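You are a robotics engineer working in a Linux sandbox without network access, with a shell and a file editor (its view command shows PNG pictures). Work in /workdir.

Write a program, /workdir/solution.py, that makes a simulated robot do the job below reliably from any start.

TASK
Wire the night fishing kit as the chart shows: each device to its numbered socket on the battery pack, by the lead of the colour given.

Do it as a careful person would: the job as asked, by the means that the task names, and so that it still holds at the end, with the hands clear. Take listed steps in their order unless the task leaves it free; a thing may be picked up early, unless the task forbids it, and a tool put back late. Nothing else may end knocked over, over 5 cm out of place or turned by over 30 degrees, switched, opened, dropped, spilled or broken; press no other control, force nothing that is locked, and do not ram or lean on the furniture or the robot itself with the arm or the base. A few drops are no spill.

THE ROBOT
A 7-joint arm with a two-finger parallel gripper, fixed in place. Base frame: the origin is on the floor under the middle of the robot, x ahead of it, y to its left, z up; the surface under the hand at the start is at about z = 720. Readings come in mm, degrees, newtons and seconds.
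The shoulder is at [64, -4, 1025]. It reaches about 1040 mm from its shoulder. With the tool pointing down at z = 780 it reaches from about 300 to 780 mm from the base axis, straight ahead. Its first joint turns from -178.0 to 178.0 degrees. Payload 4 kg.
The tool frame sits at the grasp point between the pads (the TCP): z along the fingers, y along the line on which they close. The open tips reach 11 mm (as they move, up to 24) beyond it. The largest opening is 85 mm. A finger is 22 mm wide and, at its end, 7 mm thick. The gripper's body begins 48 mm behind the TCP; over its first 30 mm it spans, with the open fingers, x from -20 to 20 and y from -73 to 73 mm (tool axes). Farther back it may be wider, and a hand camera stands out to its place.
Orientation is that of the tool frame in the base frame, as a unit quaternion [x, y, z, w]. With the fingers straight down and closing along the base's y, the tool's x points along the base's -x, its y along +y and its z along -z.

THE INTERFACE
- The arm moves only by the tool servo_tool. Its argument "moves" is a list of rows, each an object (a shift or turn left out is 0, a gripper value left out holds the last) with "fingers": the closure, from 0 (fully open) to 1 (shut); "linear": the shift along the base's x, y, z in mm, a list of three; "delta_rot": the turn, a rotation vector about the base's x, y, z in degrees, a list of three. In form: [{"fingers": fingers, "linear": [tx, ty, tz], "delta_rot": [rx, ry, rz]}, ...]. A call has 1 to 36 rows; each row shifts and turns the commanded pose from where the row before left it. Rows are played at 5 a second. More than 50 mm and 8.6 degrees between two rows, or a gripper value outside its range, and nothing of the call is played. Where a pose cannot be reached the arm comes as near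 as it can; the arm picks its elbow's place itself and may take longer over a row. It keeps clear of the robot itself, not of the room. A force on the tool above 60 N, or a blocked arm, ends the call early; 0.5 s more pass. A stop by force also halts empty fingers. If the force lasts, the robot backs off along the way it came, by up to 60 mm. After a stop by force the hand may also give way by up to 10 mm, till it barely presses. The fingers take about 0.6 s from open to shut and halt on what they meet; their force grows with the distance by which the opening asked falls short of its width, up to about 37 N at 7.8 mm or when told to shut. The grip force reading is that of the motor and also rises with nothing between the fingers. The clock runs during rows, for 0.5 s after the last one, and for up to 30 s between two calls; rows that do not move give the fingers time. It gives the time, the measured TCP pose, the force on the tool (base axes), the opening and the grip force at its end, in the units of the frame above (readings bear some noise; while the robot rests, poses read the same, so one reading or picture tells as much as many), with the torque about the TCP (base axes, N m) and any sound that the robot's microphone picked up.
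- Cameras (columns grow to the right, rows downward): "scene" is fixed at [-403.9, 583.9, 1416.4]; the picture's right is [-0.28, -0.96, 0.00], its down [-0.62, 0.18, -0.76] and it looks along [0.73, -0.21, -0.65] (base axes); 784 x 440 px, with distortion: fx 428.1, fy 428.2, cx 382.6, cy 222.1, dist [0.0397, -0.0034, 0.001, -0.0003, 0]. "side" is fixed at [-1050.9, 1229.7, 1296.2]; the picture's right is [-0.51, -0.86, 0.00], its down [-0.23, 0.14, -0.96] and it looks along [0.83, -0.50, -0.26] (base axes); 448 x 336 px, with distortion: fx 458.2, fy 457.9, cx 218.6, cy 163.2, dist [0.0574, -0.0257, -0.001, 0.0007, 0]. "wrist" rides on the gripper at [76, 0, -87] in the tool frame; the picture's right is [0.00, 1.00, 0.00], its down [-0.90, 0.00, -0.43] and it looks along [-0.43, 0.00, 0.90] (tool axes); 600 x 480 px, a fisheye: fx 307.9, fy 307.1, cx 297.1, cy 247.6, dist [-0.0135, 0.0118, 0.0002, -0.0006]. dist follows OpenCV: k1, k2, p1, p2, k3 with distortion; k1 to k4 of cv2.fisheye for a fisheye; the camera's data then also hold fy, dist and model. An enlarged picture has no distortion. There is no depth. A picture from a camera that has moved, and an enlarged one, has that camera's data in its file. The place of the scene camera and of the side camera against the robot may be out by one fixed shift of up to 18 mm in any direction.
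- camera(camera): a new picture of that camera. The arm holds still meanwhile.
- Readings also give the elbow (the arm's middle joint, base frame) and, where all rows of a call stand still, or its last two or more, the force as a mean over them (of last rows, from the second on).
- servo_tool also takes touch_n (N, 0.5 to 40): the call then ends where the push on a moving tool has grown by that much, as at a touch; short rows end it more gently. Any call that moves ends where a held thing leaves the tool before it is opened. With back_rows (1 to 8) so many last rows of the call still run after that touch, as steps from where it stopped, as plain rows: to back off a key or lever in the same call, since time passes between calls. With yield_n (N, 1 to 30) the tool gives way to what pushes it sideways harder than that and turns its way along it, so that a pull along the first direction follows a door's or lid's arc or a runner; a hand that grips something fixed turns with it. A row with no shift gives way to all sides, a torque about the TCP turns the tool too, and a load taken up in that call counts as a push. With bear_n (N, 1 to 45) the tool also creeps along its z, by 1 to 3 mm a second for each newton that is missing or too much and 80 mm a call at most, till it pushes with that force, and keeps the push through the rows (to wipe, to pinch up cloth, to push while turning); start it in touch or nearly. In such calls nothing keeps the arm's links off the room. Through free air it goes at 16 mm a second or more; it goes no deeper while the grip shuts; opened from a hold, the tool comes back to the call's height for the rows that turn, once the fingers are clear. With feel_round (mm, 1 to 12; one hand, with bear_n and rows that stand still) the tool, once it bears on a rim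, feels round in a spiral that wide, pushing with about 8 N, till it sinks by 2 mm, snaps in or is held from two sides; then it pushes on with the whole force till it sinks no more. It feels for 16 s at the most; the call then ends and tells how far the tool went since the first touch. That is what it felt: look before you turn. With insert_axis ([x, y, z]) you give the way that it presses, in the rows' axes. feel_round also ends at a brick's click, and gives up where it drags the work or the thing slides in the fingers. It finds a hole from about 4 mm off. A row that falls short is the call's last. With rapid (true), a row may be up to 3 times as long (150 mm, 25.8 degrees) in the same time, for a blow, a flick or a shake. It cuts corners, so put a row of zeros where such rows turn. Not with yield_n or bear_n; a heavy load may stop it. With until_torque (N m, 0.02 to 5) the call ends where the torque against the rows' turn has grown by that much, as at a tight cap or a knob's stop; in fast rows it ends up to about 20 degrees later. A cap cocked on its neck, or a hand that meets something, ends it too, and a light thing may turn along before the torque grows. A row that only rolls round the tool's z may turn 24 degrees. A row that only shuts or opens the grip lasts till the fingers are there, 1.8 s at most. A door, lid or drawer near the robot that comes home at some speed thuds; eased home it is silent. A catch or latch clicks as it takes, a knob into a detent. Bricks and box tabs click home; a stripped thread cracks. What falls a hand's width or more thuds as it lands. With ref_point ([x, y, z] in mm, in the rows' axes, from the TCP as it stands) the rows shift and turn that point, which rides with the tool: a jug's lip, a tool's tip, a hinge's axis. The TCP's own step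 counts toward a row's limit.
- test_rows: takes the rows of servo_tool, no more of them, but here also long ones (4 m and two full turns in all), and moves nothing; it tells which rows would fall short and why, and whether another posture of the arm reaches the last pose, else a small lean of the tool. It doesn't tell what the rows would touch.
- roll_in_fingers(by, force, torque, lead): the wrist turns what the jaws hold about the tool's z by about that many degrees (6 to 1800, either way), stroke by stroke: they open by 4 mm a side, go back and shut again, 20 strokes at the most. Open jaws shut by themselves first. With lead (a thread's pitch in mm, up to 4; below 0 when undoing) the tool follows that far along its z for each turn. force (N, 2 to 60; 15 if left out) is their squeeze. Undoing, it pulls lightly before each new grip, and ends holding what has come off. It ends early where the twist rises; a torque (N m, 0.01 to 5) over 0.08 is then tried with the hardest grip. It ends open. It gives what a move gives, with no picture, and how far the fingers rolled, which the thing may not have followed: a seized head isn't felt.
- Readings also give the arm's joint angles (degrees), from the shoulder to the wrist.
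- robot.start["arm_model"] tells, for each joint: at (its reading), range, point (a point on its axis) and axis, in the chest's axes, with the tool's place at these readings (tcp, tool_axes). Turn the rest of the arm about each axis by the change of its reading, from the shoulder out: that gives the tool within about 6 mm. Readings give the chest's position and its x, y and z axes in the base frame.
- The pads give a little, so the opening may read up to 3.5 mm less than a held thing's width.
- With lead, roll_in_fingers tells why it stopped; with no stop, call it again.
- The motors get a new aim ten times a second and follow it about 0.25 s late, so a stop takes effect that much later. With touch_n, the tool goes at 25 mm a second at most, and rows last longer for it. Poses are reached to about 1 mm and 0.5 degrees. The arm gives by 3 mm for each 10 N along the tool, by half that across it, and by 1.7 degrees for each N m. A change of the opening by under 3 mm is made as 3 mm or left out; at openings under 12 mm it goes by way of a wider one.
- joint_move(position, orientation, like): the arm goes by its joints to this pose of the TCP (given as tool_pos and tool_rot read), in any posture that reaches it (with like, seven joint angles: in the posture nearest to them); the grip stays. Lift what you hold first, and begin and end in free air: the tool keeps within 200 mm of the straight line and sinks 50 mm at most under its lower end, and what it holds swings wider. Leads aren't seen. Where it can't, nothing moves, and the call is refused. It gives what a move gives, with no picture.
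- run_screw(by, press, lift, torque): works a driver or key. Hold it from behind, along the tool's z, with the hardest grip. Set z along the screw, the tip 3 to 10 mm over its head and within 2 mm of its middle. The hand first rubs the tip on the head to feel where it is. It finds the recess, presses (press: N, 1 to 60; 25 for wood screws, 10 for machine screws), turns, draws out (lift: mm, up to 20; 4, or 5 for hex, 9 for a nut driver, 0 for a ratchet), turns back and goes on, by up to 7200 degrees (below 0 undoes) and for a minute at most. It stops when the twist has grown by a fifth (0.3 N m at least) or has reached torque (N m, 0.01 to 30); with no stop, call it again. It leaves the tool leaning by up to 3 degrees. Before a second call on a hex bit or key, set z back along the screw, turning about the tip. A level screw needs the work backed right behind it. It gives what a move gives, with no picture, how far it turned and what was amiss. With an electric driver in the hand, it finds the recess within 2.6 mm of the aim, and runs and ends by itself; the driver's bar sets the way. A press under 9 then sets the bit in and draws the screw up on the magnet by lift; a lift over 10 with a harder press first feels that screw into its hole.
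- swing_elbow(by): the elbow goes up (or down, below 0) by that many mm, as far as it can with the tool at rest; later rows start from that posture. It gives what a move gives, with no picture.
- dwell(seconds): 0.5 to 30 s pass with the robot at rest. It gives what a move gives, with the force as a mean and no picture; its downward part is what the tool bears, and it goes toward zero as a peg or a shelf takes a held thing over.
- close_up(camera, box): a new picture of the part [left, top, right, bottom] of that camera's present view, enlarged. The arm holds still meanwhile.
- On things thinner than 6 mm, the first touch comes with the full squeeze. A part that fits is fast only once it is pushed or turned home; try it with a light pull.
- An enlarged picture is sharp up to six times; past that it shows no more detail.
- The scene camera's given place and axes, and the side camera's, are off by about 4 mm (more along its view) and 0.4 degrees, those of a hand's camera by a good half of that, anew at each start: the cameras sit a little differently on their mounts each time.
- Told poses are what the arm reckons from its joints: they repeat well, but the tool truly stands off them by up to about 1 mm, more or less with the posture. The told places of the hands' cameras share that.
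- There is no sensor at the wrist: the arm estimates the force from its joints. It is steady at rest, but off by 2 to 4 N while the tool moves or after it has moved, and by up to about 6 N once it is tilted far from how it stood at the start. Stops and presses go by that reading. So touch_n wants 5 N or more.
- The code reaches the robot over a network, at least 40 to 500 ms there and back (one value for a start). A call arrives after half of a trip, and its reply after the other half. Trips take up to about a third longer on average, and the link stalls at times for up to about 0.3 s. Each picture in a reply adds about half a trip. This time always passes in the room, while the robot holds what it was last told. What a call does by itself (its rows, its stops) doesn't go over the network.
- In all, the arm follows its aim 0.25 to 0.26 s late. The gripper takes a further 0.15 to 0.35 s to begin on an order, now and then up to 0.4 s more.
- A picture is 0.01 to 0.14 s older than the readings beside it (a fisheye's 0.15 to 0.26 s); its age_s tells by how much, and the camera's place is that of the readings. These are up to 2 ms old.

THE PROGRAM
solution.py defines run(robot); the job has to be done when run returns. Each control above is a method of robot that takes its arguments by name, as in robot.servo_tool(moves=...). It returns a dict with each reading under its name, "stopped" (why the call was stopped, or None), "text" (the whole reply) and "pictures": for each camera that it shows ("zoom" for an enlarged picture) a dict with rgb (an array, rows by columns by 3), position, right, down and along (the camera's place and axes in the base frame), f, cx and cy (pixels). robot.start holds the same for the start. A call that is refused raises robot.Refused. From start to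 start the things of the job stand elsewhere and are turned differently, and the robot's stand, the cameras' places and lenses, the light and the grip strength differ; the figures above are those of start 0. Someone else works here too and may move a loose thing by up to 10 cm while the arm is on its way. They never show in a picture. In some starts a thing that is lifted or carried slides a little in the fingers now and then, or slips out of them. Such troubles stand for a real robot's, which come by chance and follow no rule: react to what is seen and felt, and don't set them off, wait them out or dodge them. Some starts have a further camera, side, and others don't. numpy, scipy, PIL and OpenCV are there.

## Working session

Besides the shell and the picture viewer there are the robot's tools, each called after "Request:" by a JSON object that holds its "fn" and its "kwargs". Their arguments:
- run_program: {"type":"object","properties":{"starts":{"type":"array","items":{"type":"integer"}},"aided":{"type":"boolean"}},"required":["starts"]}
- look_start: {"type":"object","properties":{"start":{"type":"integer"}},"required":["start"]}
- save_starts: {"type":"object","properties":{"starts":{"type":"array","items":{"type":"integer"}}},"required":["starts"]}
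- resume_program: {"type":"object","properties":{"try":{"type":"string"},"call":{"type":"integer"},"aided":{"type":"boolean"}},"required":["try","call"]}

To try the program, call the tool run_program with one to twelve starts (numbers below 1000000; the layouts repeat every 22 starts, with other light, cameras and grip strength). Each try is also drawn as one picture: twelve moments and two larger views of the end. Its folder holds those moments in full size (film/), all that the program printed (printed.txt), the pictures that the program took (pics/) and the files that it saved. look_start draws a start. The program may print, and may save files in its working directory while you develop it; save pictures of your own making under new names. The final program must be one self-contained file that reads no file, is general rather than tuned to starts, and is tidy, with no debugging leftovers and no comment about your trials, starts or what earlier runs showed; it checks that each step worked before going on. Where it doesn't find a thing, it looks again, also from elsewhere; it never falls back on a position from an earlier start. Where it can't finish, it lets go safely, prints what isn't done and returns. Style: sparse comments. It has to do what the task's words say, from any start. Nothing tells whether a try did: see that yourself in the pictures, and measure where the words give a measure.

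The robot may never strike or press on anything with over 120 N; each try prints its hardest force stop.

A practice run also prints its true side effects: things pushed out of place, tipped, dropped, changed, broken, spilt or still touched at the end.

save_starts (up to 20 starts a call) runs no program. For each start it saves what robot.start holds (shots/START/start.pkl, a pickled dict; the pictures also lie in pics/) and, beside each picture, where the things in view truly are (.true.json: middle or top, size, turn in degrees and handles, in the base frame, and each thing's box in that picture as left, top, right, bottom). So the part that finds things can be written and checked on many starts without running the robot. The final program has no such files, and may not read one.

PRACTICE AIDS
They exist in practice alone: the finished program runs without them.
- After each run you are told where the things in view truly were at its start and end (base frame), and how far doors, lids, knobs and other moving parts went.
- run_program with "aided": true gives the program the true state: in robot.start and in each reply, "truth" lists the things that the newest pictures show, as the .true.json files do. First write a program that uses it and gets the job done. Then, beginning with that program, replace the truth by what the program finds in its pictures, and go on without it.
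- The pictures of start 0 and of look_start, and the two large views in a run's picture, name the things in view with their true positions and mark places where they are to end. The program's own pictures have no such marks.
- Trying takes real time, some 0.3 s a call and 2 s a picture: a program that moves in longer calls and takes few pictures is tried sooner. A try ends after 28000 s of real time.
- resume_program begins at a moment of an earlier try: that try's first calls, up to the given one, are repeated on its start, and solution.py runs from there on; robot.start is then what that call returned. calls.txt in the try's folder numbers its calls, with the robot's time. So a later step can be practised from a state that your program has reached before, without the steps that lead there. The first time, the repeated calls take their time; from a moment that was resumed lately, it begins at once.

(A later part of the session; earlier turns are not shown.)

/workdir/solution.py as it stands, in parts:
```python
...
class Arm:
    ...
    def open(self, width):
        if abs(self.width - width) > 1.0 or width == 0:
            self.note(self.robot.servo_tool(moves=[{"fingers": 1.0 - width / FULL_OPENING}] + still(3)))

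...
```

```bash
cd /workdir && cat dev/p4_job.py
```

```text
from p3_arm import *


@dataclass
class Grip:
    """A way to take hold; direct if the plug can go from it straight into a socket."""
    position: np.ndarray
    yaw: float
    tilt: float
    width: float
    cost: float
    direct: bool = False


def hand_points(width):
    """Points round the fingers, the gripper's body and the camera, in tool axes."""
    slices = [(24, -11, 11, width / 2 + 7), (5, -11, 11, width / 2 + 14), (-20, -14, 14, width / 2 + 30),
              (-40, -20, 20, 56), (-64, -20, 20, 66), (-70, -25, 100, 45), (-130, -45, 100, 45)]
    return np.array([(x, y, z) for z, back, front, half in slices
                     for x in (back, front) for y in np.linspace(-half, half, 7)])


def grip_position(point, floor, frame):
    """Where the TCP stands with that point between the pads and the fingertips just down to floor."""
    x, _, z = frame.as_matrix().T
    lowest = FINGERTIP * z[2] - PAD_HALF * abs(x[2])
    return point + z * (floor - lowest - point[2]) / z[2]


def footprint(centre, yaw, along, across):
    """Points on both sides of a line through centre, 1 mm apart."""
    across = np.arange(*across)
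    return grid(centre, heading(yaw), heading(yaw + 90), np.arange(*along), np.hstack([-across, across]))


def seat(colour, socket, board):
    return level_plug(colour, socket - HALF_BODY * board.n, board.yaw)


class Job:
    def __init__(self, robot):
        self.robot, self.arm = robot, Arm(robot)
        self.board, self.plan, self.held = None, None, None
        self.sockets, self.seated, self.loose = {}, {}, []
        self.setbacks = dict.fromkeys(COLOURS, 0)

    def find_kit(self):
        arm, yaws = self.arm, np.arange(-100, 101, 1.5)
        score, board = find_board([View(self.robot.start["pictures"]["scene"])], yaws, 4.0)
        views = []
        for bearing in (20, 70, -30):
            if score > 0.3:
                break
            self.swing(heading(bearing) * 420 + UP * (BENCH + 320), bearing)
            views.append(arm.look())
            score, board = find_board(views, yaws, 4.0)
        if score <= 0.3:
            raise Trouble("the board with the kit was not found")
        self.board, arm.facing = board, board.yaw
        self.swing(board.world(0, -170, BENCH + 280), board.yaw)
        self.calibrate()
        score, board = find_board(self.overview(), board.yaw + np.arange(-4, 4.1, 0.5), 2.0)
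        if score > 0.3:
            self.board = board

    def jump(self, position, yaw, tilt, posture):
        try:
            self.arm.note(self.robot.joint_move(position=position.tolist(), like=[yaw_of(position) - 12] + posture,
                                                orientation=tool_frame(yaw, tilt).as_quat().tolist()))
            log("jump", tilt, self.arm.reply["joint angles"])  # DEV
            return True
        except self.robot.Refused:
            log("jump refused", tilt)  # DEV
            return False

    def swing(self, position, yaw):
        """Takes the posture with the wrist flipped, in which the hand can turn both ways."""
        for radius, aside in itertools.product((560, 620), (0, -25, 25)):
            if self.jump(position, yaw, 0, FLIPPED):
                return
            halfway = heading(yaw + aside) * radius + UP * (BENCH + 330)
            if not self.jump(halfway, yaw + aside, 50, HALF_FLIPPED):
                self.jump(halfway, yaw + aside, 50, UNFLIPPED)
                self.jump(halfway, yaw + aside, 50, HALF_FLIPPED)
        if not self.jump(position, yaw, 0, FLIPPED):
            self.arm.go(position, yaw, 0)

    def calibrate(self):
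        arm = self.arm
        arm.open(FULL_OPENING)
        for u in (0, 120, -120):
            arm.go(self.board.world(u, -210, BENCH + 130), self.board.yaw, 0)
            view = arm.zoom(arm.position + arm.rotation.apply([[0, 58, 0], [0, -58, 0]]))
            shift, quality = camera_shift(view, arm.position, arm.rotation)
            log("shift", shift, quality)  # DEV
            if quality > 0.6:
                arm.shift = arm.shift + shift
                return
        raise Trouble("the fingers were not made out in the hand's picture")

    def rise(self):
        if self.arm.position[2] < ABOVE_KIT - 15:
            self.arm.go(np.array([*self.arm.position[:2], ABOVE_KIT]))

    def overview(self, offset=0.0):
        arm, board = self.arm, self.board
        self.rise()
        arm.open(FULL_OPENING)
        side = 1 if board.local(arm.position)[0] > 0 else -1
        views = []
        for u in (230, 0, -230):
            arm.go(board.world(side * u + offset, -85, ABOVE_KIT), board.yaw, -8, step=45)
            views.append(arm.look())
        return views

    def read_wiring(self):
        arm = self.arm
        for offset, height in ((0, 0), (30, 15), (-30, -10)):
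            try:
                views = []
                side = 1 if self.board.local(arm.position)[0] > 0 else -1
                for u in side * np.array([240, 120, 0, -120, -240]) + offset:
                    arm.go(self.board.world(u, -60, BENCH + 148 + height), self.board.yaw, 25)
                    views.append(arm.zoom(np.array([self.board.world(u + du, 0, BENCH + 60) for du in (-125, 125)])))
                board, sockets = locate_sockets(views, self.board)
                log("sockets", board.local(sockets).T.round(1).tolist() if sockets else None)  # DEV
                if len(sockets) != 8:
                    raise Trouble(f"{len(sockets)} sockets were found instead of 8")
                self.board = board = Board(np.mean([sockets[0], sockets[-1]], 0) * [1, 1, 0], board.yaw)
                arm.go(board.world(offset, -60, BENCH + 325 + 2 * height), board.yaw, 48)
                chart = read_chart(arm.zoom(np.array([board.world(u, 280, BENCH + 170) for u in (-260, 260)])), board)
                self.sockets = wiring(chart, sockets, views, board)
                log("board", board.origin, board.yaw, {c: [round(board.local(s)[0]) for s in v] for c, v in self.sockets.items()})  # DEV
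                return
            except Trouble as trouble:
                log("READ", trouble)  # DEV
                last = trouble
        raise last

    def survey(self, offset):
        """Notes which sockets have their plugs and where the other plugs lie."""
        views = self.overview(offset)
        self.plan = Plan(views, self.board, (-620, 560), (-400, 0))
        self.loose = []
        for colour, sockets in self.sockets.items():
            self.seated[colour] = [self.in_socket(colour, socket, views) for socket in sockets]
            self.loose += find_plugs(self.plan, views, colour)[:self.seated[colour].count(False)]
        log("SURVEY t", self.arm.reply["t"], {c[0]: "".join("X" if s else "-" for s in v) for c, v in self.seated.items()}, [f"{p.colour[0]}({self.board.local(p.centre)[0]:.0f},{self.board.local(p.centre)[1]:.0f},{wrap(p.yaw - self.board.yaw):.0f},q{p.quality:.2f})" for p in self.loose])  # DEV

    def in_socket(self, colour, socket, views):
        home = seat(colour, socket, self.board)
        view = min(views, key=lambda v: abs((v.position - socket) @ self.board.u))
        plug = fit_plug(home, [view], [3, 3, 0.3, 1, 1, 3], reaches=(3, 2, 1.5))
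        return plug.quality > 0.4 and np.linalg.norm(plug.centre - home.centre) < 5

    def open_sockets(self):
        return [(colour, socket) for colour, sockets in self.sockets.items()
                for socket, seated in zip(sockets, self.seated.get(colour, [False, False])) if not seated]

    def anchors(self, colour):
        return [s for s, seated in zip(self.sockets[colour], self.seated[colour]) if seated]

    def hand_fits(self, position, yaw, tilt, width):
        """Whether the arm reaches that pose with the hand clear of the kit and of the plugs in it."""
        frame = tool_frame(yaw, tilt)
        if abs(self.arm.unwound(yaw) - self.arm.facing - WRIST_MIDDLE) > 165:
            return False
        if any(np.linalg.norm(self.arm.in_reach(p, frame) - p) > 0.1 for p in (position, position + HOVER * UP)):
            return False
        u, n, z = self.board.local(position + frame.apply(hand_points(width))).T
        hit = (abs(u) < BOARD_LENGTH / 2 + 15) & (n > np.where(z < BOARD_TOP + 4, -BOARD_LIP - 5, -5))
        for socket in (s for colour in self.sockets for s in self.anchors(colour)):
            hit |= (abs(u - self.board.local(socket)[0]) < 17) & (n > -45) & (z < socket[2] + 12)
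        return not np.any(hit & (z < ABOVE_KIT - 35))

    def plan_grip(self, plug, plan):
        """The best grip on a lying plug, or None where something is in the fingers' way."""
        foreign = np.max([plan.maps[c] for c in COLOURS if c != plug.colour], 0)
        others = [p for p in self.loose if p.colour != plug.colour or np.linalg.norm(p.centre - plug.centre) > 12]
        raised = plug.centre[2] - LYING
        options = []
        for along, width in itertools.product((-3, 0, -6, -9, -12), (25, 21, 18)):
            point = plug.points([along, 0, 0])
            if plan.at(foreign, footprint(point, plug.yaw, (-12, 13), (0.5, 5))).sum() > 8:
                continue
            room = footprint(point, plug.yaw, (-12, 13), (7.5, width / 2 + 8.5))
            if plan.at(plan.bench, room).min() == 0 or any(
                    np.all(abs(p.local(room)[..., :2] + [3, 0]) < [HALF_BODY + 5, HALF_WIDTH + 0.5], -1).any() for p in others):
                continue
            own = plan.at(plan.maps[plug.colour], room) * (abs(plug.local(room)[..., 1]) > 12)
            crowded = (plan.at(foreign, room) + own).sum() > 4
            floor = BENCH + max(raised + 1.2, 5.0 * crowded)
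            cost = 2 * abs(along + 3) + 2 * (25 - width) + 40 * (floor > BENCH + raised + 2.5)
            options.append((cost, point, floor, width))
        grips = []
        for (cost, point, floor, width), (turn, lean, extra) in itertools.product(options, LEANS):
            tilt = lean + plug.pitch * np.cos(np.radians(turn))
            position = grip_position(point, floor, tool_frame(plug.yaw + turn, tilt))
            grips.append(Grip(position, plug.yaw + turn, tilt, width, cost + extra, turn == 0 and lean > 5))
        grips.sort(key=lambda grip: grip.cost)
        return next((g for g in grips if self.hand_fits(g.position, g.yaw, g.tilt, g.width)), None)

    def next_move(self):
        """The easiest plug to put in next, and its socket. A lead's ends are not to pass each other."""
        board, moves = self.board, []
        for plug in self.loose:
            grip = self.plan_grip(plug, self.plan)
            if grip is None:
                continue
            sockets = sorted((s for c, s in self.open_sockets() if c == plug.colour), key=lambda s: s @ board.u)
            twins = [p for p in self.loose if p.colour == plug.colour and p is not plug]
            cost = 3 * grip.cost + 150 * self.setbacks[plug.colour]
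            socket = sockets[0]
            if len(sockets) == 2 and twins:
                side = np.sign((plug.centre - twins[0].centre) @ board.u)
                socket = sockets[int(side > 0)]
                cost += 1000 * (side * (socket - twins[0].centre) @ board.u < 20)
            elif len(sockets) == 2:
                socket = max(sockets, key=lambda s: np.linalg.norm(s - plug.centre))
                cost += 500
            moves.append((cost + np.linalg.norm(socket - plug.centre), plug, socket))
        return min(moves, key=lambda move: move[0], default=(0, None, None))[1:]

    def inspect(self, plug):
        """Looks at a plug from straight above, then from where the hand will come down. Gives it and its grip."""
        arm, board = self.arm, self.board
        above = plug.centre * [1, 1, 0] + 63 * board.n + ABOVE_KIT * UP
        arm.go(above, board.yaw, -8, step=45)
        top = arm.zoom_at(plug.centre, 55)
        plug = fit_plug(plug, [top], [5, 5, 0.3, 1, 1, 10])
        if plug.quality < 0.5:
            raise Trouble("the plug is no longer where it was")
        u, n, _ = board.local(plug.centre).round()
        plan = Plan([top], board, (u - 55, u + 55), (n - 55, n + 55))
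        grip = self.plan_grip(plug, plan)
        if grip is None:
            raise Trouble("the plug is hemmed in")
        arm.open(grip.width + 8)
        sideways = heading(grip.yaw + 90)
        aside = grip.position + (HOVER + 30) * UP - 55 * sideways * np.copysign(1, sideways @ board.n)
        arm.go(np.array([*aside[:2], ABOVE_KIT]), grip.yaw, grip.tilt)
        arm.go(aside, grip.yaw, grip.tilt)
        pair = [arm.zoom_at(plug.centre, 35)]
        arm.go(grip.position + HOVER * UP, grip.yaw, grip.tilt, step=20)
        pair.append(arm.zoom_at(plug.centre, 35))
        sight = (top.position - plug.centre) / (top.position - plug.centre)[2]
        fits = [fit_plug(Plug(plug.colour, plug.centre + lift * sight, plug.rotation), pair, [5, 5, 6, 3, 8, 10])
                for lift in (0, 7, 14, 22)]
        plug = max(fits, key=lambda fit: fit.quality)
        log("  seen", board.local(plug.centre), "yaw", wrap(plug.yaw - board.yaw), "pitch", plug.pitch, "q", plug.quality)  # DEV
        dev_hold(self, pair[1], plug, plug)  # DEV
        if plug.centre[2] < LYING + 2 and abs(plug.pitch) < 5:
            flat = level_plug(plug.colour, [*plug.centre[:2], LYING], plug.yaw)
            plug = fit_plug(flat, pair[1:], [3, 3, 0.1, 0.5, 0.5, 3])
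        final = self.plan_grip(plug, plan)
        if plug.quality < 0.45 or final is None or abs(wrap(final.yaw - grip.yaw)) > 30:
            raise Trouble("the plug is not as it looked from above")
        log("  grip", plug.local(final.position), "tilt", final.tilt, "w", final.width, "cost", final.cost, final.direct)  # DEV
        return plug, final

    def take(self, grip):
        arm = self.arm
        arm.open(grip.width)
        arm.go(grip.position + 16 * UP, grip.yaw, grip.tilt, step=12, touch=10, within=0.6)
        arm.move(grip.position, grip.yaw, grip.tilt, step=4, touch=7, within=1.0)
        log("  down", arm.position - grip.position, arm.reply["ft_force"])  # DEV
        if arm.position[2] > grip.position[2] + 4.5:
            raise Trouble("the fingers met something on the way down")
        arm.shut()

    def pick(self, plug, grip):
        arm = self.arm
        self.take(grip)
        log("  shut", arm.width, arm.reply["gripper_force"], arm.reply["ft_force"])  # DEV
        if not self.holds_plug():
            raise Trouble("the fingers did not close on the plug alone")
        centre = arm.rotation.inv().apply(plug.centre - arm.position) * [1, 0, 1]
        axis = unit(arm.rotation.inv().apply(plug.axis) * [1, 0, 1])
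        side = np.array([0, -np.sign(axis[0]), 0])
        self.held = Plug(plug.colour, centre, Rotation.from_matrix(np.column_stack([axis, side, np.cross(axis, side)])))
        self.check_hold([2, 0.3, 0.7, 0.5, 3, 0.5], tolerance=4.0)

    def holds_plug(self):
        return 2 * HALF_WIDTH - 3.5 < self.arm.width < 2 * HALF_WIDTH + 2

    def in_hand(self):
        arm, held = self.arm, self.held
        return Plug(held.colour, arm.position + arm.rotation.apply(held.centre), arm.rotation * held.rotation)

    def check_hold(self, spread, tolerance):
        """Measures how the plug sits between the pads now; one picture can only tell a small slide."""
        arm, expected = self.arm, self.in_hand()
        if not self.holds_plug():
            raise Trouble("the plug slipped out of the fingers")
        view = arm.zoom_at(expected.centre, 32)
        plug = fit_plug(expected, [view], spread, ends_only=True)
        slide = np.linalg.norm(plug.centre - expected.centre)
        log("  hold", expected.local(plug.centre), "pitch", plug.pitch - expected.pitch, "q", plug.quality)  # DEV
        dev_hold(self, view, expected, plug)  # DEV
        if plug.quality < 0.45 or slide > tolerance or abs(plug.pitch - expected.pitch) > 2.5 * tolerance:
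            raise Trouble("the plug has shifted in the fingers")
        self.held = Plug(plug.colour, arm.rotation.inv().apply(plug.centre - arm.position), arm.rotation.inv() * plug.rotation)

    def steer(self, centre, yaw, touch=14, **how):
        """Brings the held plug to that place, level and pointing along yaw."""
        axis = self.held.axis
        if axis[0] > 0:
            yaw, axis = yaw + 180, -axis
        tilt = np.degrees(np.arctan2(axis[2], -axis[0]))
        arrived = self.arm.move(centre - tool_frame(yaw, tilt).apply(self.held.centre), yaw, tilt, touch=touch, **how)
        if not self.holds_plug():
            raise Trouble("the plug slipped out of the fingers")
        return arrived

    def carry(self, u, n):
        """Takes the held plug low over the bench; a long way goes round the leads that are already in."""
        board, plug = self.board, self.in_hand()
        start_u, start_n, _ = board.local(plug.centre)
        turn = wrap(plug.yaw - board.yaw)
        route = [(start_u, start_n, turn)]
        if abs(u - start_u) > 230 and not self.anchors(plug.colour):
            way = np.sign(u - start_u)
            route += [(start_u + 90 * way, TOW_LINE, -30 * way), (u - 50 * way, TOW_LINE, -30 * way)]
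        elif abs(turn) > 45 and start_n > -130:
            route.append((start_u, -130, turn))
        if abs(turn) > 45:
            route.append((u, -110, 0))
        for way_u, way_n, way_turn in route + [(u, n, 0)]:
            if not self.steer(board.world(way_u, way_n, CARRYING), board.yaw + way_turn, step=20):
                raise Trouble("the lead caught on something")

    def push(self, force, **feel):
        """Presses the held plug into the socket ahead. Tells whether it snapped home."""
        reply = self.arm.note(self.robot.servo_tool(moves=still(5), bear_n=force, insert_axis=self.board.n.tolist(), **feel))
        log("  PUSH tilt", self.arm.tilt, reply["ft_force"], [l[:60] for l in reply["text"].split("\n") if "went" in l or "heard" in l or "stopped" in l or l.startswith("t:")])  # DEV
        return "snap" in reply["text"]

    def insert(self, socket):
        arm, board = self.arm, self.board
        before = socket - (HALF_BODY + BARREL + 7) * board.n
        self.carry(board.local(socket)[0], -50)
        self.check_hold([3, 0.3, 3, 0.5, 8, 0.5], tolerance=3.0)
        if not self.steer(np.array([*before[:2], CARRYING]), board.yaw):
            raise Trouble("the way to the socket is blocked")
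        for spiral, force in ((4, 26), (7, 32)):
            if not self.steer(before, board.yaw, step=8):
                raise Trouble("the way to the socket is blocked")
            self.check_hold([3, 0.3, 3, 0.5, 8, 0.5], tolerance=3.0)
            self.steer(before + 2 * board.n, board.yaw, step=8, within=0.8)
            if self.push(force, feel_round=spiral):
                log("  gap", seat("", socket, board).local(self.in_hand().centre))  # DEV
                return
            log("  MISSED gap", seat("", socket, board).local(self.in_hand().centre))  # DEV
            arm.move(arm.position - (BARREL + 8) * board.n, step=6)
        raise Trouble("the plug did not go into its socket")

    def release(self, width=25):
        arm = self.arm
        arm.open(width)
        self.held = None
        arm.move(arm.position - arm.rotation.apply([0, 0, 45]), step=15)

    def put_down(self, spot=None):
        """Lays the held plug on the bench, clear of the kit."""
        board, plug = self.board, self.in_hand()
        u, n, _ = board.local(plug.centre if spot is None else spot)
        yaw = plug.yaw if spot is None else board.yaw
        if plug.centre[2] > LYING + 25:
            self.steer(board.world(u, min(n, -95), CARRYING), yaw, step=20)
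        floor = grip_position(self.arm.position, BENCH + 1.2, self.arm.rotation)[2]
        drop = min(self.arm.position[2] - floor, self.in_hand().centre[2] - LYING)
        self.arm.move(self.arm.position - drop * UP, step=6, touch=7)
        self.release()

    def let_go(self):
        if self.held is not None and self.holds_plug():
            try:
                self.put_down()
                return
            except Trouble:
                pass
        self.release(max(self.arm.width + 8, 25) if self.arm.width < 40 else self.arm.width)

    def free_spot(self, colour, near):
        """A clear place on the bench that the lead's loose end can reach."""
        plan, board = self.plan, self.board
        taken = (np.max([plan.maps[c] for c in COLOURS if c != colour], 0) > 0.5) | (plan.bench == 0)
        room = np.minimum(cv2.distanceTransform((~taken).astype(np.uint8), cv2.DIST_L2, 3), 45)
        u, n, _ = np.moveaxis(board.local(plan.points), -1, 0)
        score = room - 0.1 * np.linalg.norm(plan.points - near, axis=-1) - np.maximum(abs(n + 160) - 50, 0)
        score -= np.maximum(abs(u) - 300, 0)
        for socket in self.anchors(colour):
            score -= np.maximum(np.linalg.norm(plan.points - socket, axis=-1) - 0.8 * CABLE, 0)
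        return plan.points[np.unravel_index(score.argmax(), score.shape)]

    def connect(self, plug, socket):
        log("MOVE", plug.colour, self.board.local(plug.centre), "->", self.board.local(socket))  # DEV
        plug, grip = self.inspect(plug)
        self.pick(plug, grip)
        if not grip.direct:
            self.steer(np.array([*plug.centre[:2], CARRYING]), plug.yaw, step=20)
            self.put_down(self.free_spot(plug.colour, plug.centre))
            return
        self.insert(socket)
        self.release()
        self.gap_at(plug.colour, socket)

    def gap_at(self, colour, socket):
        """How far the plug in that socket stands out, or None if none is seen there."""
        home = seat(colour, socket, self.board)
        view = self.arm.zoom_at(home.centre, 35)
        plug = fit_plug(home, [view], [5, 2, 0.2, 3, 0.5, 1])
        log("  seated", home.local(plug.centre), "q", plug.quality)  # DEV
        dev_hold(self, view, home, plug)  # DEV
        return -home.local(plug.centre)[0] if plug.quality > 0.45 else None

    def cable_grips(self, colour):
        """Places where a lead's cable lies free on the bench."""
        plan, board = self.plan, self.board
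        cable = cv2.GaussianBlur(plan.maps[colour] * plan.bench, (0, 0), 1.5)
        dy, dx = np.gradient(cable)
        across = np.degrees(np.arctan2(*(cv2.GaussianBlur(m, (0, 0), 5) for m in (2 * dx * dy, dx * dx - dy * dy)))) / 2
        foreign = np.max([plan.maps[c] for c in COLOURS if c != colour], 0)
        grips = []
        for row, col in peaks(cable, 0.55, 8, most=80):
            point = plan.points[row, col] * [1, 1, 0] + (BENCH + CABLE_RADIUS) * UP
            yaw = board.yaw + across[row, col]
            room = footprint(point, yaw, (-13, 14), (0.5, 19))
            beside = footprint(point, yaw, (-13, 14), (6.5, 19))
            if (plan.at(foreign, room).sum() + plan.at(plan.maps[colour], beside).sum() > 4
                    or plan.at(plan.bench, room).min() == 0
                    or any(np.linalg.norm(point - socket) < 130 for socket in self.anchors(colour))):
                continue
            position = grip_position(point, BENCH + 0.6, tool_frame(yaw, 0))
            if self.hand_fits(position, yaw, 0, 22):
                grips.append(Grip(position, yaw, 0, 22, 0))
        return grips

    def untangle(self, colour):
        """Draws a plug that is hidden or hemmed in out into the open by its cable."""
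        arm, board = self.arm, self.board
        grips = self.cable_grips(colour)
        if not grips:
            raise Trouble(f"the {colour} lead cannot be got hold of")
        plugs = [p for p in self.loose if p.colour == colour]
        hidden = len(plugs) < self.seated[colour].count(False)
        known = [p.centre for p in plugs] + self.anchors(colour) or [board.world(0, -160, BENCH)]
        if hidden:
            grips.sort(key=lambda g: -min(np.linalg.norm(g.position - k) for k in known))
        else:
            tail = plugs[self.setbacks[colour] % len(plugs)].points([-40, 0, 0])
            grips.sort(key=lambda g: np.linalg.norm(g.position - tail))
        grip = grips[3 * (self.setbacks[colour] % 3) % len(grips)]
        spot = self.free_spot(colour, grip.position)
        log("UNTANGLE", colour, "hidden", hidden, board.local(grip.position), wrap(grip.yaw - board.yaw), "->", board.local(spot))  # DEV
        arm.open(grip.width)
        arm.go(np.array([*grip.position[:2], ABOVE_KIT]), grip.yaw, grip.tilt)
        arm.go(grip.position + HOVER * UP)
        self.take(grip)
        log("  shut", arm.width)  # DEV
        if not 0.8 < arm.width < 2 * CABLE_RADIUS + 2:
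            raise Trouble("the fingers missed the cable")
        way = unit(spot - grip.position * [1, 1, 0] - LYING * UP)
        if not hidden:
            way = unit(way + 1.5 * unit((grip.position - min(known[:len(plugs)], key=lambda k: np.linalg.norm(k - grip.position))) * [1, 1, 0]))
        u, n, z = board.local(grip.position + 75 * way)
        end = board.world(u, np.clip(n, TOW_LINE - 40, -100), z)
        if arm.move(grip.position + 15 * UP, step=8, touch=10):
            arm.move(end + 15 * UP, step=15, touch=10)
        arm.move(np.array([*arm.position[:2], z + 4]), step=6, touch=7)
        self.release()

    def confirm(self):
        """Looks closely at every plug and presses home one that stands out. Tells whether all were in."""
        arm, board = self.arm, self.board
        side = 1 if board.local(arm.position)[0] > 0 else -1
        seats = [(colour, socket) for colour, sockets in self.sockets.items() for socket in sockets]
        for colour, socket in sorted(seats, key=lambda s: -side * s[1] @ board.u):
            arm.go(board.world(board.local(socket)[0], -45, BENCH + 150), board.yaw, 15)
            gap = self.gap_at(colour, socket)
            if gap is None or gap > 2.0:
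                log("LOOSE", colour, gap)  # DEV
                self.press_home(colour, socket, gap or 0.0)
                return False
        return True

    def press_home(self, colour, socket, gap):
        plug = seat(colour, socket - gap * self.board.n, self.board)
        frame = tool_frame(plug.yaw, 10)
        grip = Grip(grip_position(plug.points([-4, 0, 0]), plug.centre[2] - HALF_WIDTH, frame), plug.yaw, 10, 25, 0)
        self.arm.open(grip.width)
        self.arm.go(grip.position + HOVER * UP, grip.yaw, grip.tilt)
        self.pick(plug, grip)
        self.push(30, feel_round=1)
        self.release()

    def wire(self):
        failed = dict.fromkeys(COLOURS, 0)
        for _ in range(MOST_MOVES):
            self.survey(offset=(0, 35, -35)[sum(self.setbacks.values()) % 3])
            wanting = [colour for colour, _ in self.open_sockets()]
            plug, socket = self.next_move()
            colour = plug.colour if plug else min(wanting or COLOURS, key=self.setbacks.get)
            try:
                if not wanting:
                    if self.confirm():
                        return
                elif plug and failed[colour] < 3:
                    self.connect(plug, socket)
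                    failed[colour] = 0
                else:
                    failed[colour] = 0
                    self.untangle(colour)
                    self.setbacks[colour] += 1
            except Trouble as trouble:
                log("TROUBLE", trouble)  # DEV
                self.setbacks[colour] += 1
                failed[colour] += 1
                self.let_go()
                if sum(self.setbacks.values()) > 9: raise  # DEV
        raise Trouble("too many tries")


def dev_hold(job, view, expected, plug, count=[0]):  # DEV
    import pickle; count[0] += 1  # DEV
    im = view.rgb.astype(np.uint8)[:, :, ::-1].copy()  # DEV
    for p, col in ((expected, (255, 0, 255)), (plug, (0, 255, 255))):  # DEV
        loc, nr, rad, sc = outline(p, view)  # DEV
        for q in view.project(p.points(loc)) + nr * rad[:, None]: cv2.circle(im, tuple((q * 16).astype(int)), 24, col, -1, cv2.LINE_AA, 4)  # DEV
    cv2.imwrite(f"hold{count[0]:02d}.jpg", im)  # DEV
    log("    pic", count[0])  # DEV
    if "truth" in job.robot.start:  # DEV
        T = [t for t in job.robot.camera(camera="wrist")["truth"] if t["name"] == plug.colour + " plug"]  # DEV
        if T:  # DEV
            t = min(T, key=lambda t: np.linalg.norm(t["centre"] - plug.centre))  # DEV
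            log("    truth-fit", plug.local(t["centre"]), "z", t["centre"][2], "tilt", t.get("tilt"), "fitpitch", plug.pitch, "yaw", wrap(2 * (t["yaw"] + 90 - plug.yaw)) / 2)  # DEV
def run(robot):
    job = Job(robot)
    try:
        job.find_kit()
        job.read_wiring()
        job.wire()
        job.rise()
        print("All four leads are plugged in as the chart shows.")
        print("t", job.arm.reply["t"], job.setbacks)  # DEV
    except Trouble as trouble:
        print("Not done:", trouble)
```

```bash
cd /workdir && cat dev/build.py dev/show.sh && python3 dev/build.py && python3 -c "import ast;ast.parse(open('solution.py').read())" && nproc
```

```text
import sys,re
final='final' in sys.argv
last=[a for a in sys.argv[1:] if a.endswith('.py')] or ['dev/p4_job.py']
text=''
for f in ['dev/p1_vision.py','dev/p2_plugs.py','dev/p3_arm.py']+last:
    s=open(f).read(); s=re.sub(r'^from p\d_\w+ import \*\n','',s)
    text+=s
if final: text=''.join(l for l in text.splitlines(True) if not l.rstrip().endswith('# DEV'))
text=re.sub(r'\n{4,}','\n\n\n',text)
open('solution.py','w').write(text); compile(text,'solution.py','exec'); print(len(text.splitlines()),'lines')
#!/bin/bash
# usage: show.sh RUN [pattern]
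for d in /workdir/runs/$1_start*; do echo "== $d $(tail -n 2 $d/printed.txt | tr '\n' ' ' | cut -c1-200)"; grep -E "${2:-TROUBLE|MISSED|UNTANGLE|LOOSE|READ|STOPPED|refused}" $d/log.txt | cut -c1-${3:-220}; done
1210 lines
2
```

Request:
{"fn": "run_program", "kwargs": {"starts": [1,7,11,5], "aided": true}}

```text
start 1: the program ran to its end; ended at 915 s after 570 calls; force stops 0; side effects: none; picture: runs/010_start1/film.png
truly, at the start (base frame, mm): blue lead middle [427.0, 299.0, 723.0]; blue plug middle [522.0, 387.0, 726.0], turned -81.0 degrees; blue plug middle [544.0, 245.0, 726.0], turned -81.0 degrees; red lead middle [340.0, -94.0, 723.0]; red plug middle [452.0, -29.0, 726.0], turned -94.0 degrees; red plug middle [442.0, -173.0, 726.0], turned -94.0 degrees; green lead middle [371.0, 416.0, 724.0]; green plug middle [496.0, 446.0, 726.0], turned -111.0 degrees; green plug middle [445.0, 310.0, 727.0], turned -112.0 degrees; white lead middle [433.0, 116.0, 723.0]; white plug middle [552.0, 165.0, 726.0], turned -102.0 degrees; white plug middle [523.0, 24.0, 726.0], turned -102.0 degrees
truly, at the end (base frame, mm): blue lead middle [519.0, 330.0, 746.0]; blue plug middle [606.0, 460.0, 770.0], turned -89.0 degrees; blue plug middle [606.0, 202.0, 770.0], turned -90.0 degrees; red lead middle [512.0, 231.0, 749.0]; red plug middle [606.0, 348.0, 770.0], turned -90.0 degrees; red plug middle [606.0, 114.0, 771.0], turned -90.0 degrees; green lead middle [445.0, 23.0, 735.0]; green plug middle [416.0, 163.0, 726.0], turned -20.0 degrees; green plug middle [606.0, 15.0, 770.0], turned -90.0 degrees; white lead middle [517.0, 31.0, 749.0]; white plug middle [606.0, 158.0, 770.0], turned -90.0 degrees; white plug middle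 [605.0, -95.0, 771.0], turned -90.0 degrees
Not done: the plug has shifted in the fingers

start 7: the program ran to its end; ended at 65 s after 29 calls; force stops 0; side effects: none; picture: runs/010_start7/film.png
truly, at the start (base frame, mm): blue lead middle [351.0, 167.0, 723.0]; blue plug middle [469.0, 221.0, 726.0], turned -99.0 degrees; blue plug middle [445.0, 79.0, 726.0], turned -99.0 degrees; red lead middle [309.0, -178.0, 723.0]; red plug middle [435.0, -148.0, 726.0], turned -110.0 degrees; red plug middle [385.0, -283.0, 726.0], turned -110.0 degrees; green lead middle [440.0, 482.0, 723.0]; green plug middle [569.0, 482.0, 726.0], turned -124.0 degrees; green plug middle [488.0, 363.0, 726.0], turned -124.0 degrees; white lead middle [330.0, 94.0, 724.0]; white plug middle [453.0, 134.0, 726.0], turned -106.0 degrees; white plug middle [413.0, -5.0, 726.0], turned -106.0 degrees
truly, at the end (base frame, mm): blue lead middle [351.0, 167.0, 723.0]; blue plug middle [469.0, 221.0, 726.0], turned -99.0 degrees; blue plug middle [445.0, 79.0, 726.0], turned -99.0 degrees; red lead middle [309.0, -178.0, 723.0]; red plug middle [435.0, -148.0, 726.0], turned -110.0 degrees; red plug middle [385.0, -283.0, 726.0], turned -110.0 degrees; green lead middle [440.0, 482.0, 723.0]; green plug middle [569.0, 482.0, 726.0], turned -124.0 degrees; green plug middle [488.0, 363.0, 726.0], turned -124.0 degrees; white lead middle [330.0, 94.0, 724.0]; white plug middle [453.0, 134.0, 726.0], turned -106.0 degrees; white plug middle [413.0, -5.0, 726.0], turned -106.0 degrees; scrap tray middle [680.0, 540.0, 732.0], turned -90.0 degrees; wiring chart middle [853.0, 56.0, 853.0], turned -89.0 degrees
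Not done: the hand did not get to its place

start 11: the program ran to its end; ended at 819 s after 547 calls; force stops 0; side effects: none; picture: runs/010_start11/film.png
truly, at the start (base frame, mm): blue lead middle [290.0, 395.0, 723.0]; blue plug middle [355.0, 507.0, 726.0], turned -64.0 degrees; blue plug middle [417.0, 377.0, 726.0], turned -64.0 degrees; red lead middle [452.0, 243.0, 724.0]; red plug middle [500.0, 364.0, 726.0], turned -54.0 degrees; red plug middle [580.0, 244.0, 726.0], turned -56.0 degrees; green lead middle [151.0, 511.0, 723.0]; green plug middle [104.0, 631.0, 726.0], turned -13.0 degrees; green plug middle [244.0, 600.0, 726.0], turned -13.0 degrees; white lead middle [468.0, 301.0, 723.0]; white plug middle [495.0, 428.0, 726.0], turned -45.0 degrees; white plug middle [595.0, 325.0, 726.0], turned -46.0 degrees
truly, at the end (base frame, mm): blue lead middle [309.0, 566.0, 749.0]; blue plug middle [280.0, 718.0, 771.0], turned -45.0 degrees; blue plug middle [462.0, 536.0, 770.0], turned -45.0 degrees; red lead middle [376.0, 491.0, 748.0]; red plug middle [359.0, 639.0, 770.0], turned -45.0 degrees; red plug middle [524.0, 473.0, 770.0], turned -45.0 degrees; green lead middle [446.0, 419.0, 750.0]; green plug middle [431.0, 567.0, 770.0], turned -45.0 degrees; green plug middle [594.0, 404.0, 770.0], turned -45.0 degrees; white lead middle [520.0, 353.0, 748.0]; white plug middle [493.0, 504.0, 770.0], turned -45.0 degrees; white plug middle [672.0, 326.0, 770.0], turned -46.0 degrees; scrap tray middle [240.0, 933.0, 732.0], turned -45.0 degrees; rusty gear middle [-71.0, 806.0, 729.0], turned -45.0 degrees; brass gear middle [148.0, 1025.0, 729.0], turned -45.0 degrees; wiring chart middle [679.0, 731.0,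 853.0], turned -44.0 degrees
All four leads are plugged in as the chart shows.
t 818.9 {'red': 5, 'green': 4, 'blue': 0, 'white': 0}

start 5: the program ran to its end; ended at 734 s after 431 calls; force stops 0; side effects: none; picture: runs/010_start5/film.png
truly, at the start (base frame, mm): blue lead middle [304.0, 386.0, 724.0]; blue plug middle [313.0, 517.0, 726.0], turned -37.0 degrees; blue plug middle [425.0, 426.0, 726.0], turned -38.0 degrees; red lead middle [439.0, 209.0, 723.0]; red plug middle [536.0, 293.0, 726.0], turned -87.0 degrees; red plug middle [554.0, 148.0, 726.0], turned -83.0 degrees; green lead middle [49.0, 575.0, 723.0]; green plug middle [78.0, 700.0, 726.0], turned -47.0 degrees; green plug middle [176.0, 595.0, 726.0], turned -47.0 degrees; white lead middle [340.0, 317.0, 723.0]; white plug middle [361.0, 443.0, 726.0], turned -39.0 degrees; white plug middle [467.0, 348.0, 726.0], turned -48.0 degrees
truly, at the end (base frame, mm): blue lead middle [238.0, 565.0, 751.0]; blue plug middle [209.0, 718.0, 770.0], turned -45.0 degrees; blue plug middle [391.0, 536.0, 770.0], turned -45.0 degrees; red lead middle [304.0, 490.0, 752.0]; red plug middle [288.0, 639.0, 771.0], turned -45.0 degrees; red plug middle [454.0, 473.0, 771.0], turned -45.0 degrees; green lead middle [376.0, 419.0, 751.0]; green plug middle [360.0, 567.0, 771.0], turned -45.0 degrees; green plug middle [524.0, 403.0, 770.0], turned -45.0 degrees; white lead middle [450.0, 347.0, 752.0]; white plug middle [423.0, 504.0, 770.0], turned -43.0 degrees; white plug middle [601.0, 326.0, 770.0], turned -46.0 degrees
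All four leads are plugged in as the chart shows.
t 733.6 {'red': 1, 'green': 0, 'blue': 0, 'white': 0}
```

```bash
cd /workdir && dev/show.sh 010; cat runs/010_start7/log.txt; tail -n 12 runs/010_start7/calls.txt | cut -c1-250
```

```text
== /workdir/runs/010_start1 Not done: the plug has shifted in the fingers 
READ a word on the chart or the board could not be made out
READ a word on the chart or the board could not be made out
TROUBLE the plug has shifted in the fingers
TROUBLE the plug has shifted in the fingers
TROUBLE the plug has shifted in the fingers
UNTANGLE green hidden False [ -89.  -171.   744.6] 79.37 -> [ -40.  -195.   726.5]
TROUBLE the plug has shifted in the fingers
TROUBLE the plug has shifted in the fingers
TROUBLE the plug has shifted in the fingers
UNTANGLE green hidden False [  -1.  -200.   744.6] 64.91 -> [  -1.  -200.   726.5]
TROUBLE the plug has shifted in the fingers
TROUBLE the plug has shifted in the fingers
== /workdir/runs/010_start11 All four leads are plugged in as the chart shows. t 818.9 {'red': 5, 'green': 4, 'blue': 0, 'white': 0} 
READ a word on the chart or the board could not be made out
TROUBLE the plug has shifted in the fingers
TROUBLE the plug has shifted in the fingers
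TROUBLE the plug has shifted in the fingers
TROUBLE the plug is hemmed in
UNTANGLE red hidden False [  86.  -167.   744.6] -75.64 -> [  67.  -164.   726.5]
TROUBLE the plug is hemmed in
TROUBLE the plug has shifted in the fingers
TROUBLE the plug is hemmed in
UNTANGLE green hidden False [-200.  -154.   744.6] 33.75 -> [-209.  -171.   726.5]
== /workdir/runs/010_start5 All four leads are plugged in as the chart shows. t 733.6 {'red': 1, 'green': 0, 'blue': 0, 'white': 0} 
  STOPPED stopped in row 8: the force on the tool changed by as much as was asked; the commanded pose now lies on the row's line, as far along as the tool got short by [-72.6 -17.8  -0.5] force [5.8, 1.1, -2.5]
TROUBLE the lead caught on something
== /workdir/runs/010_start7 Not done: the hand did not get to its place 
jump 0 [-23.5, 9.7, -38.7, 107.3, -173.4, -65.2, -17.1]
pads [ 0.3 -0.   1.  -0.1  0.   0.6]
shift [ 3.5 -2.5 -8.1] 1.0
sockets [[-281.9, -169.7, -67.7, -23.7, 20.4, 64.4, 163.4, 273.5], [-0.0, -0.0, 0.0, 0.0, -0.0, 0.0, -0.0, 0.0], [769.9, 769.9, 770.1, 769.8, 770.3, 770.1, 770.2, 769.8]]
board [570.   82.2   0. ] -0.05 {'green': [-63, 168], 'blue': [-19, -278], 'white': [25, 278], 'red': [69, -166]}
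  FELL SHORT [-2.5 32.2 -0.4] 0.65 [175.5, -62.7, 91.1, 74.5, -124.1, -98.3, -72.6] ['out of reach, approached as far as the arm can: row 1 (row 1: joint 1 at its end (1 is at the shoulder); short by 32.0 mm and 1.0 degrees)']
18 42.2 s close_up
19 44.5 s servo_tool
20 45.0 s close_up
21 49.3 s servo_tool
22 49.8 s close_up
23 55.5 s servo_tool
24 55.9 s camera
25 58.7 s servo_tool
26 59.2 s camera
27 62.2 s servo_tool
28 63.3 s servo_tool
29 64.4 s servo_tool
```

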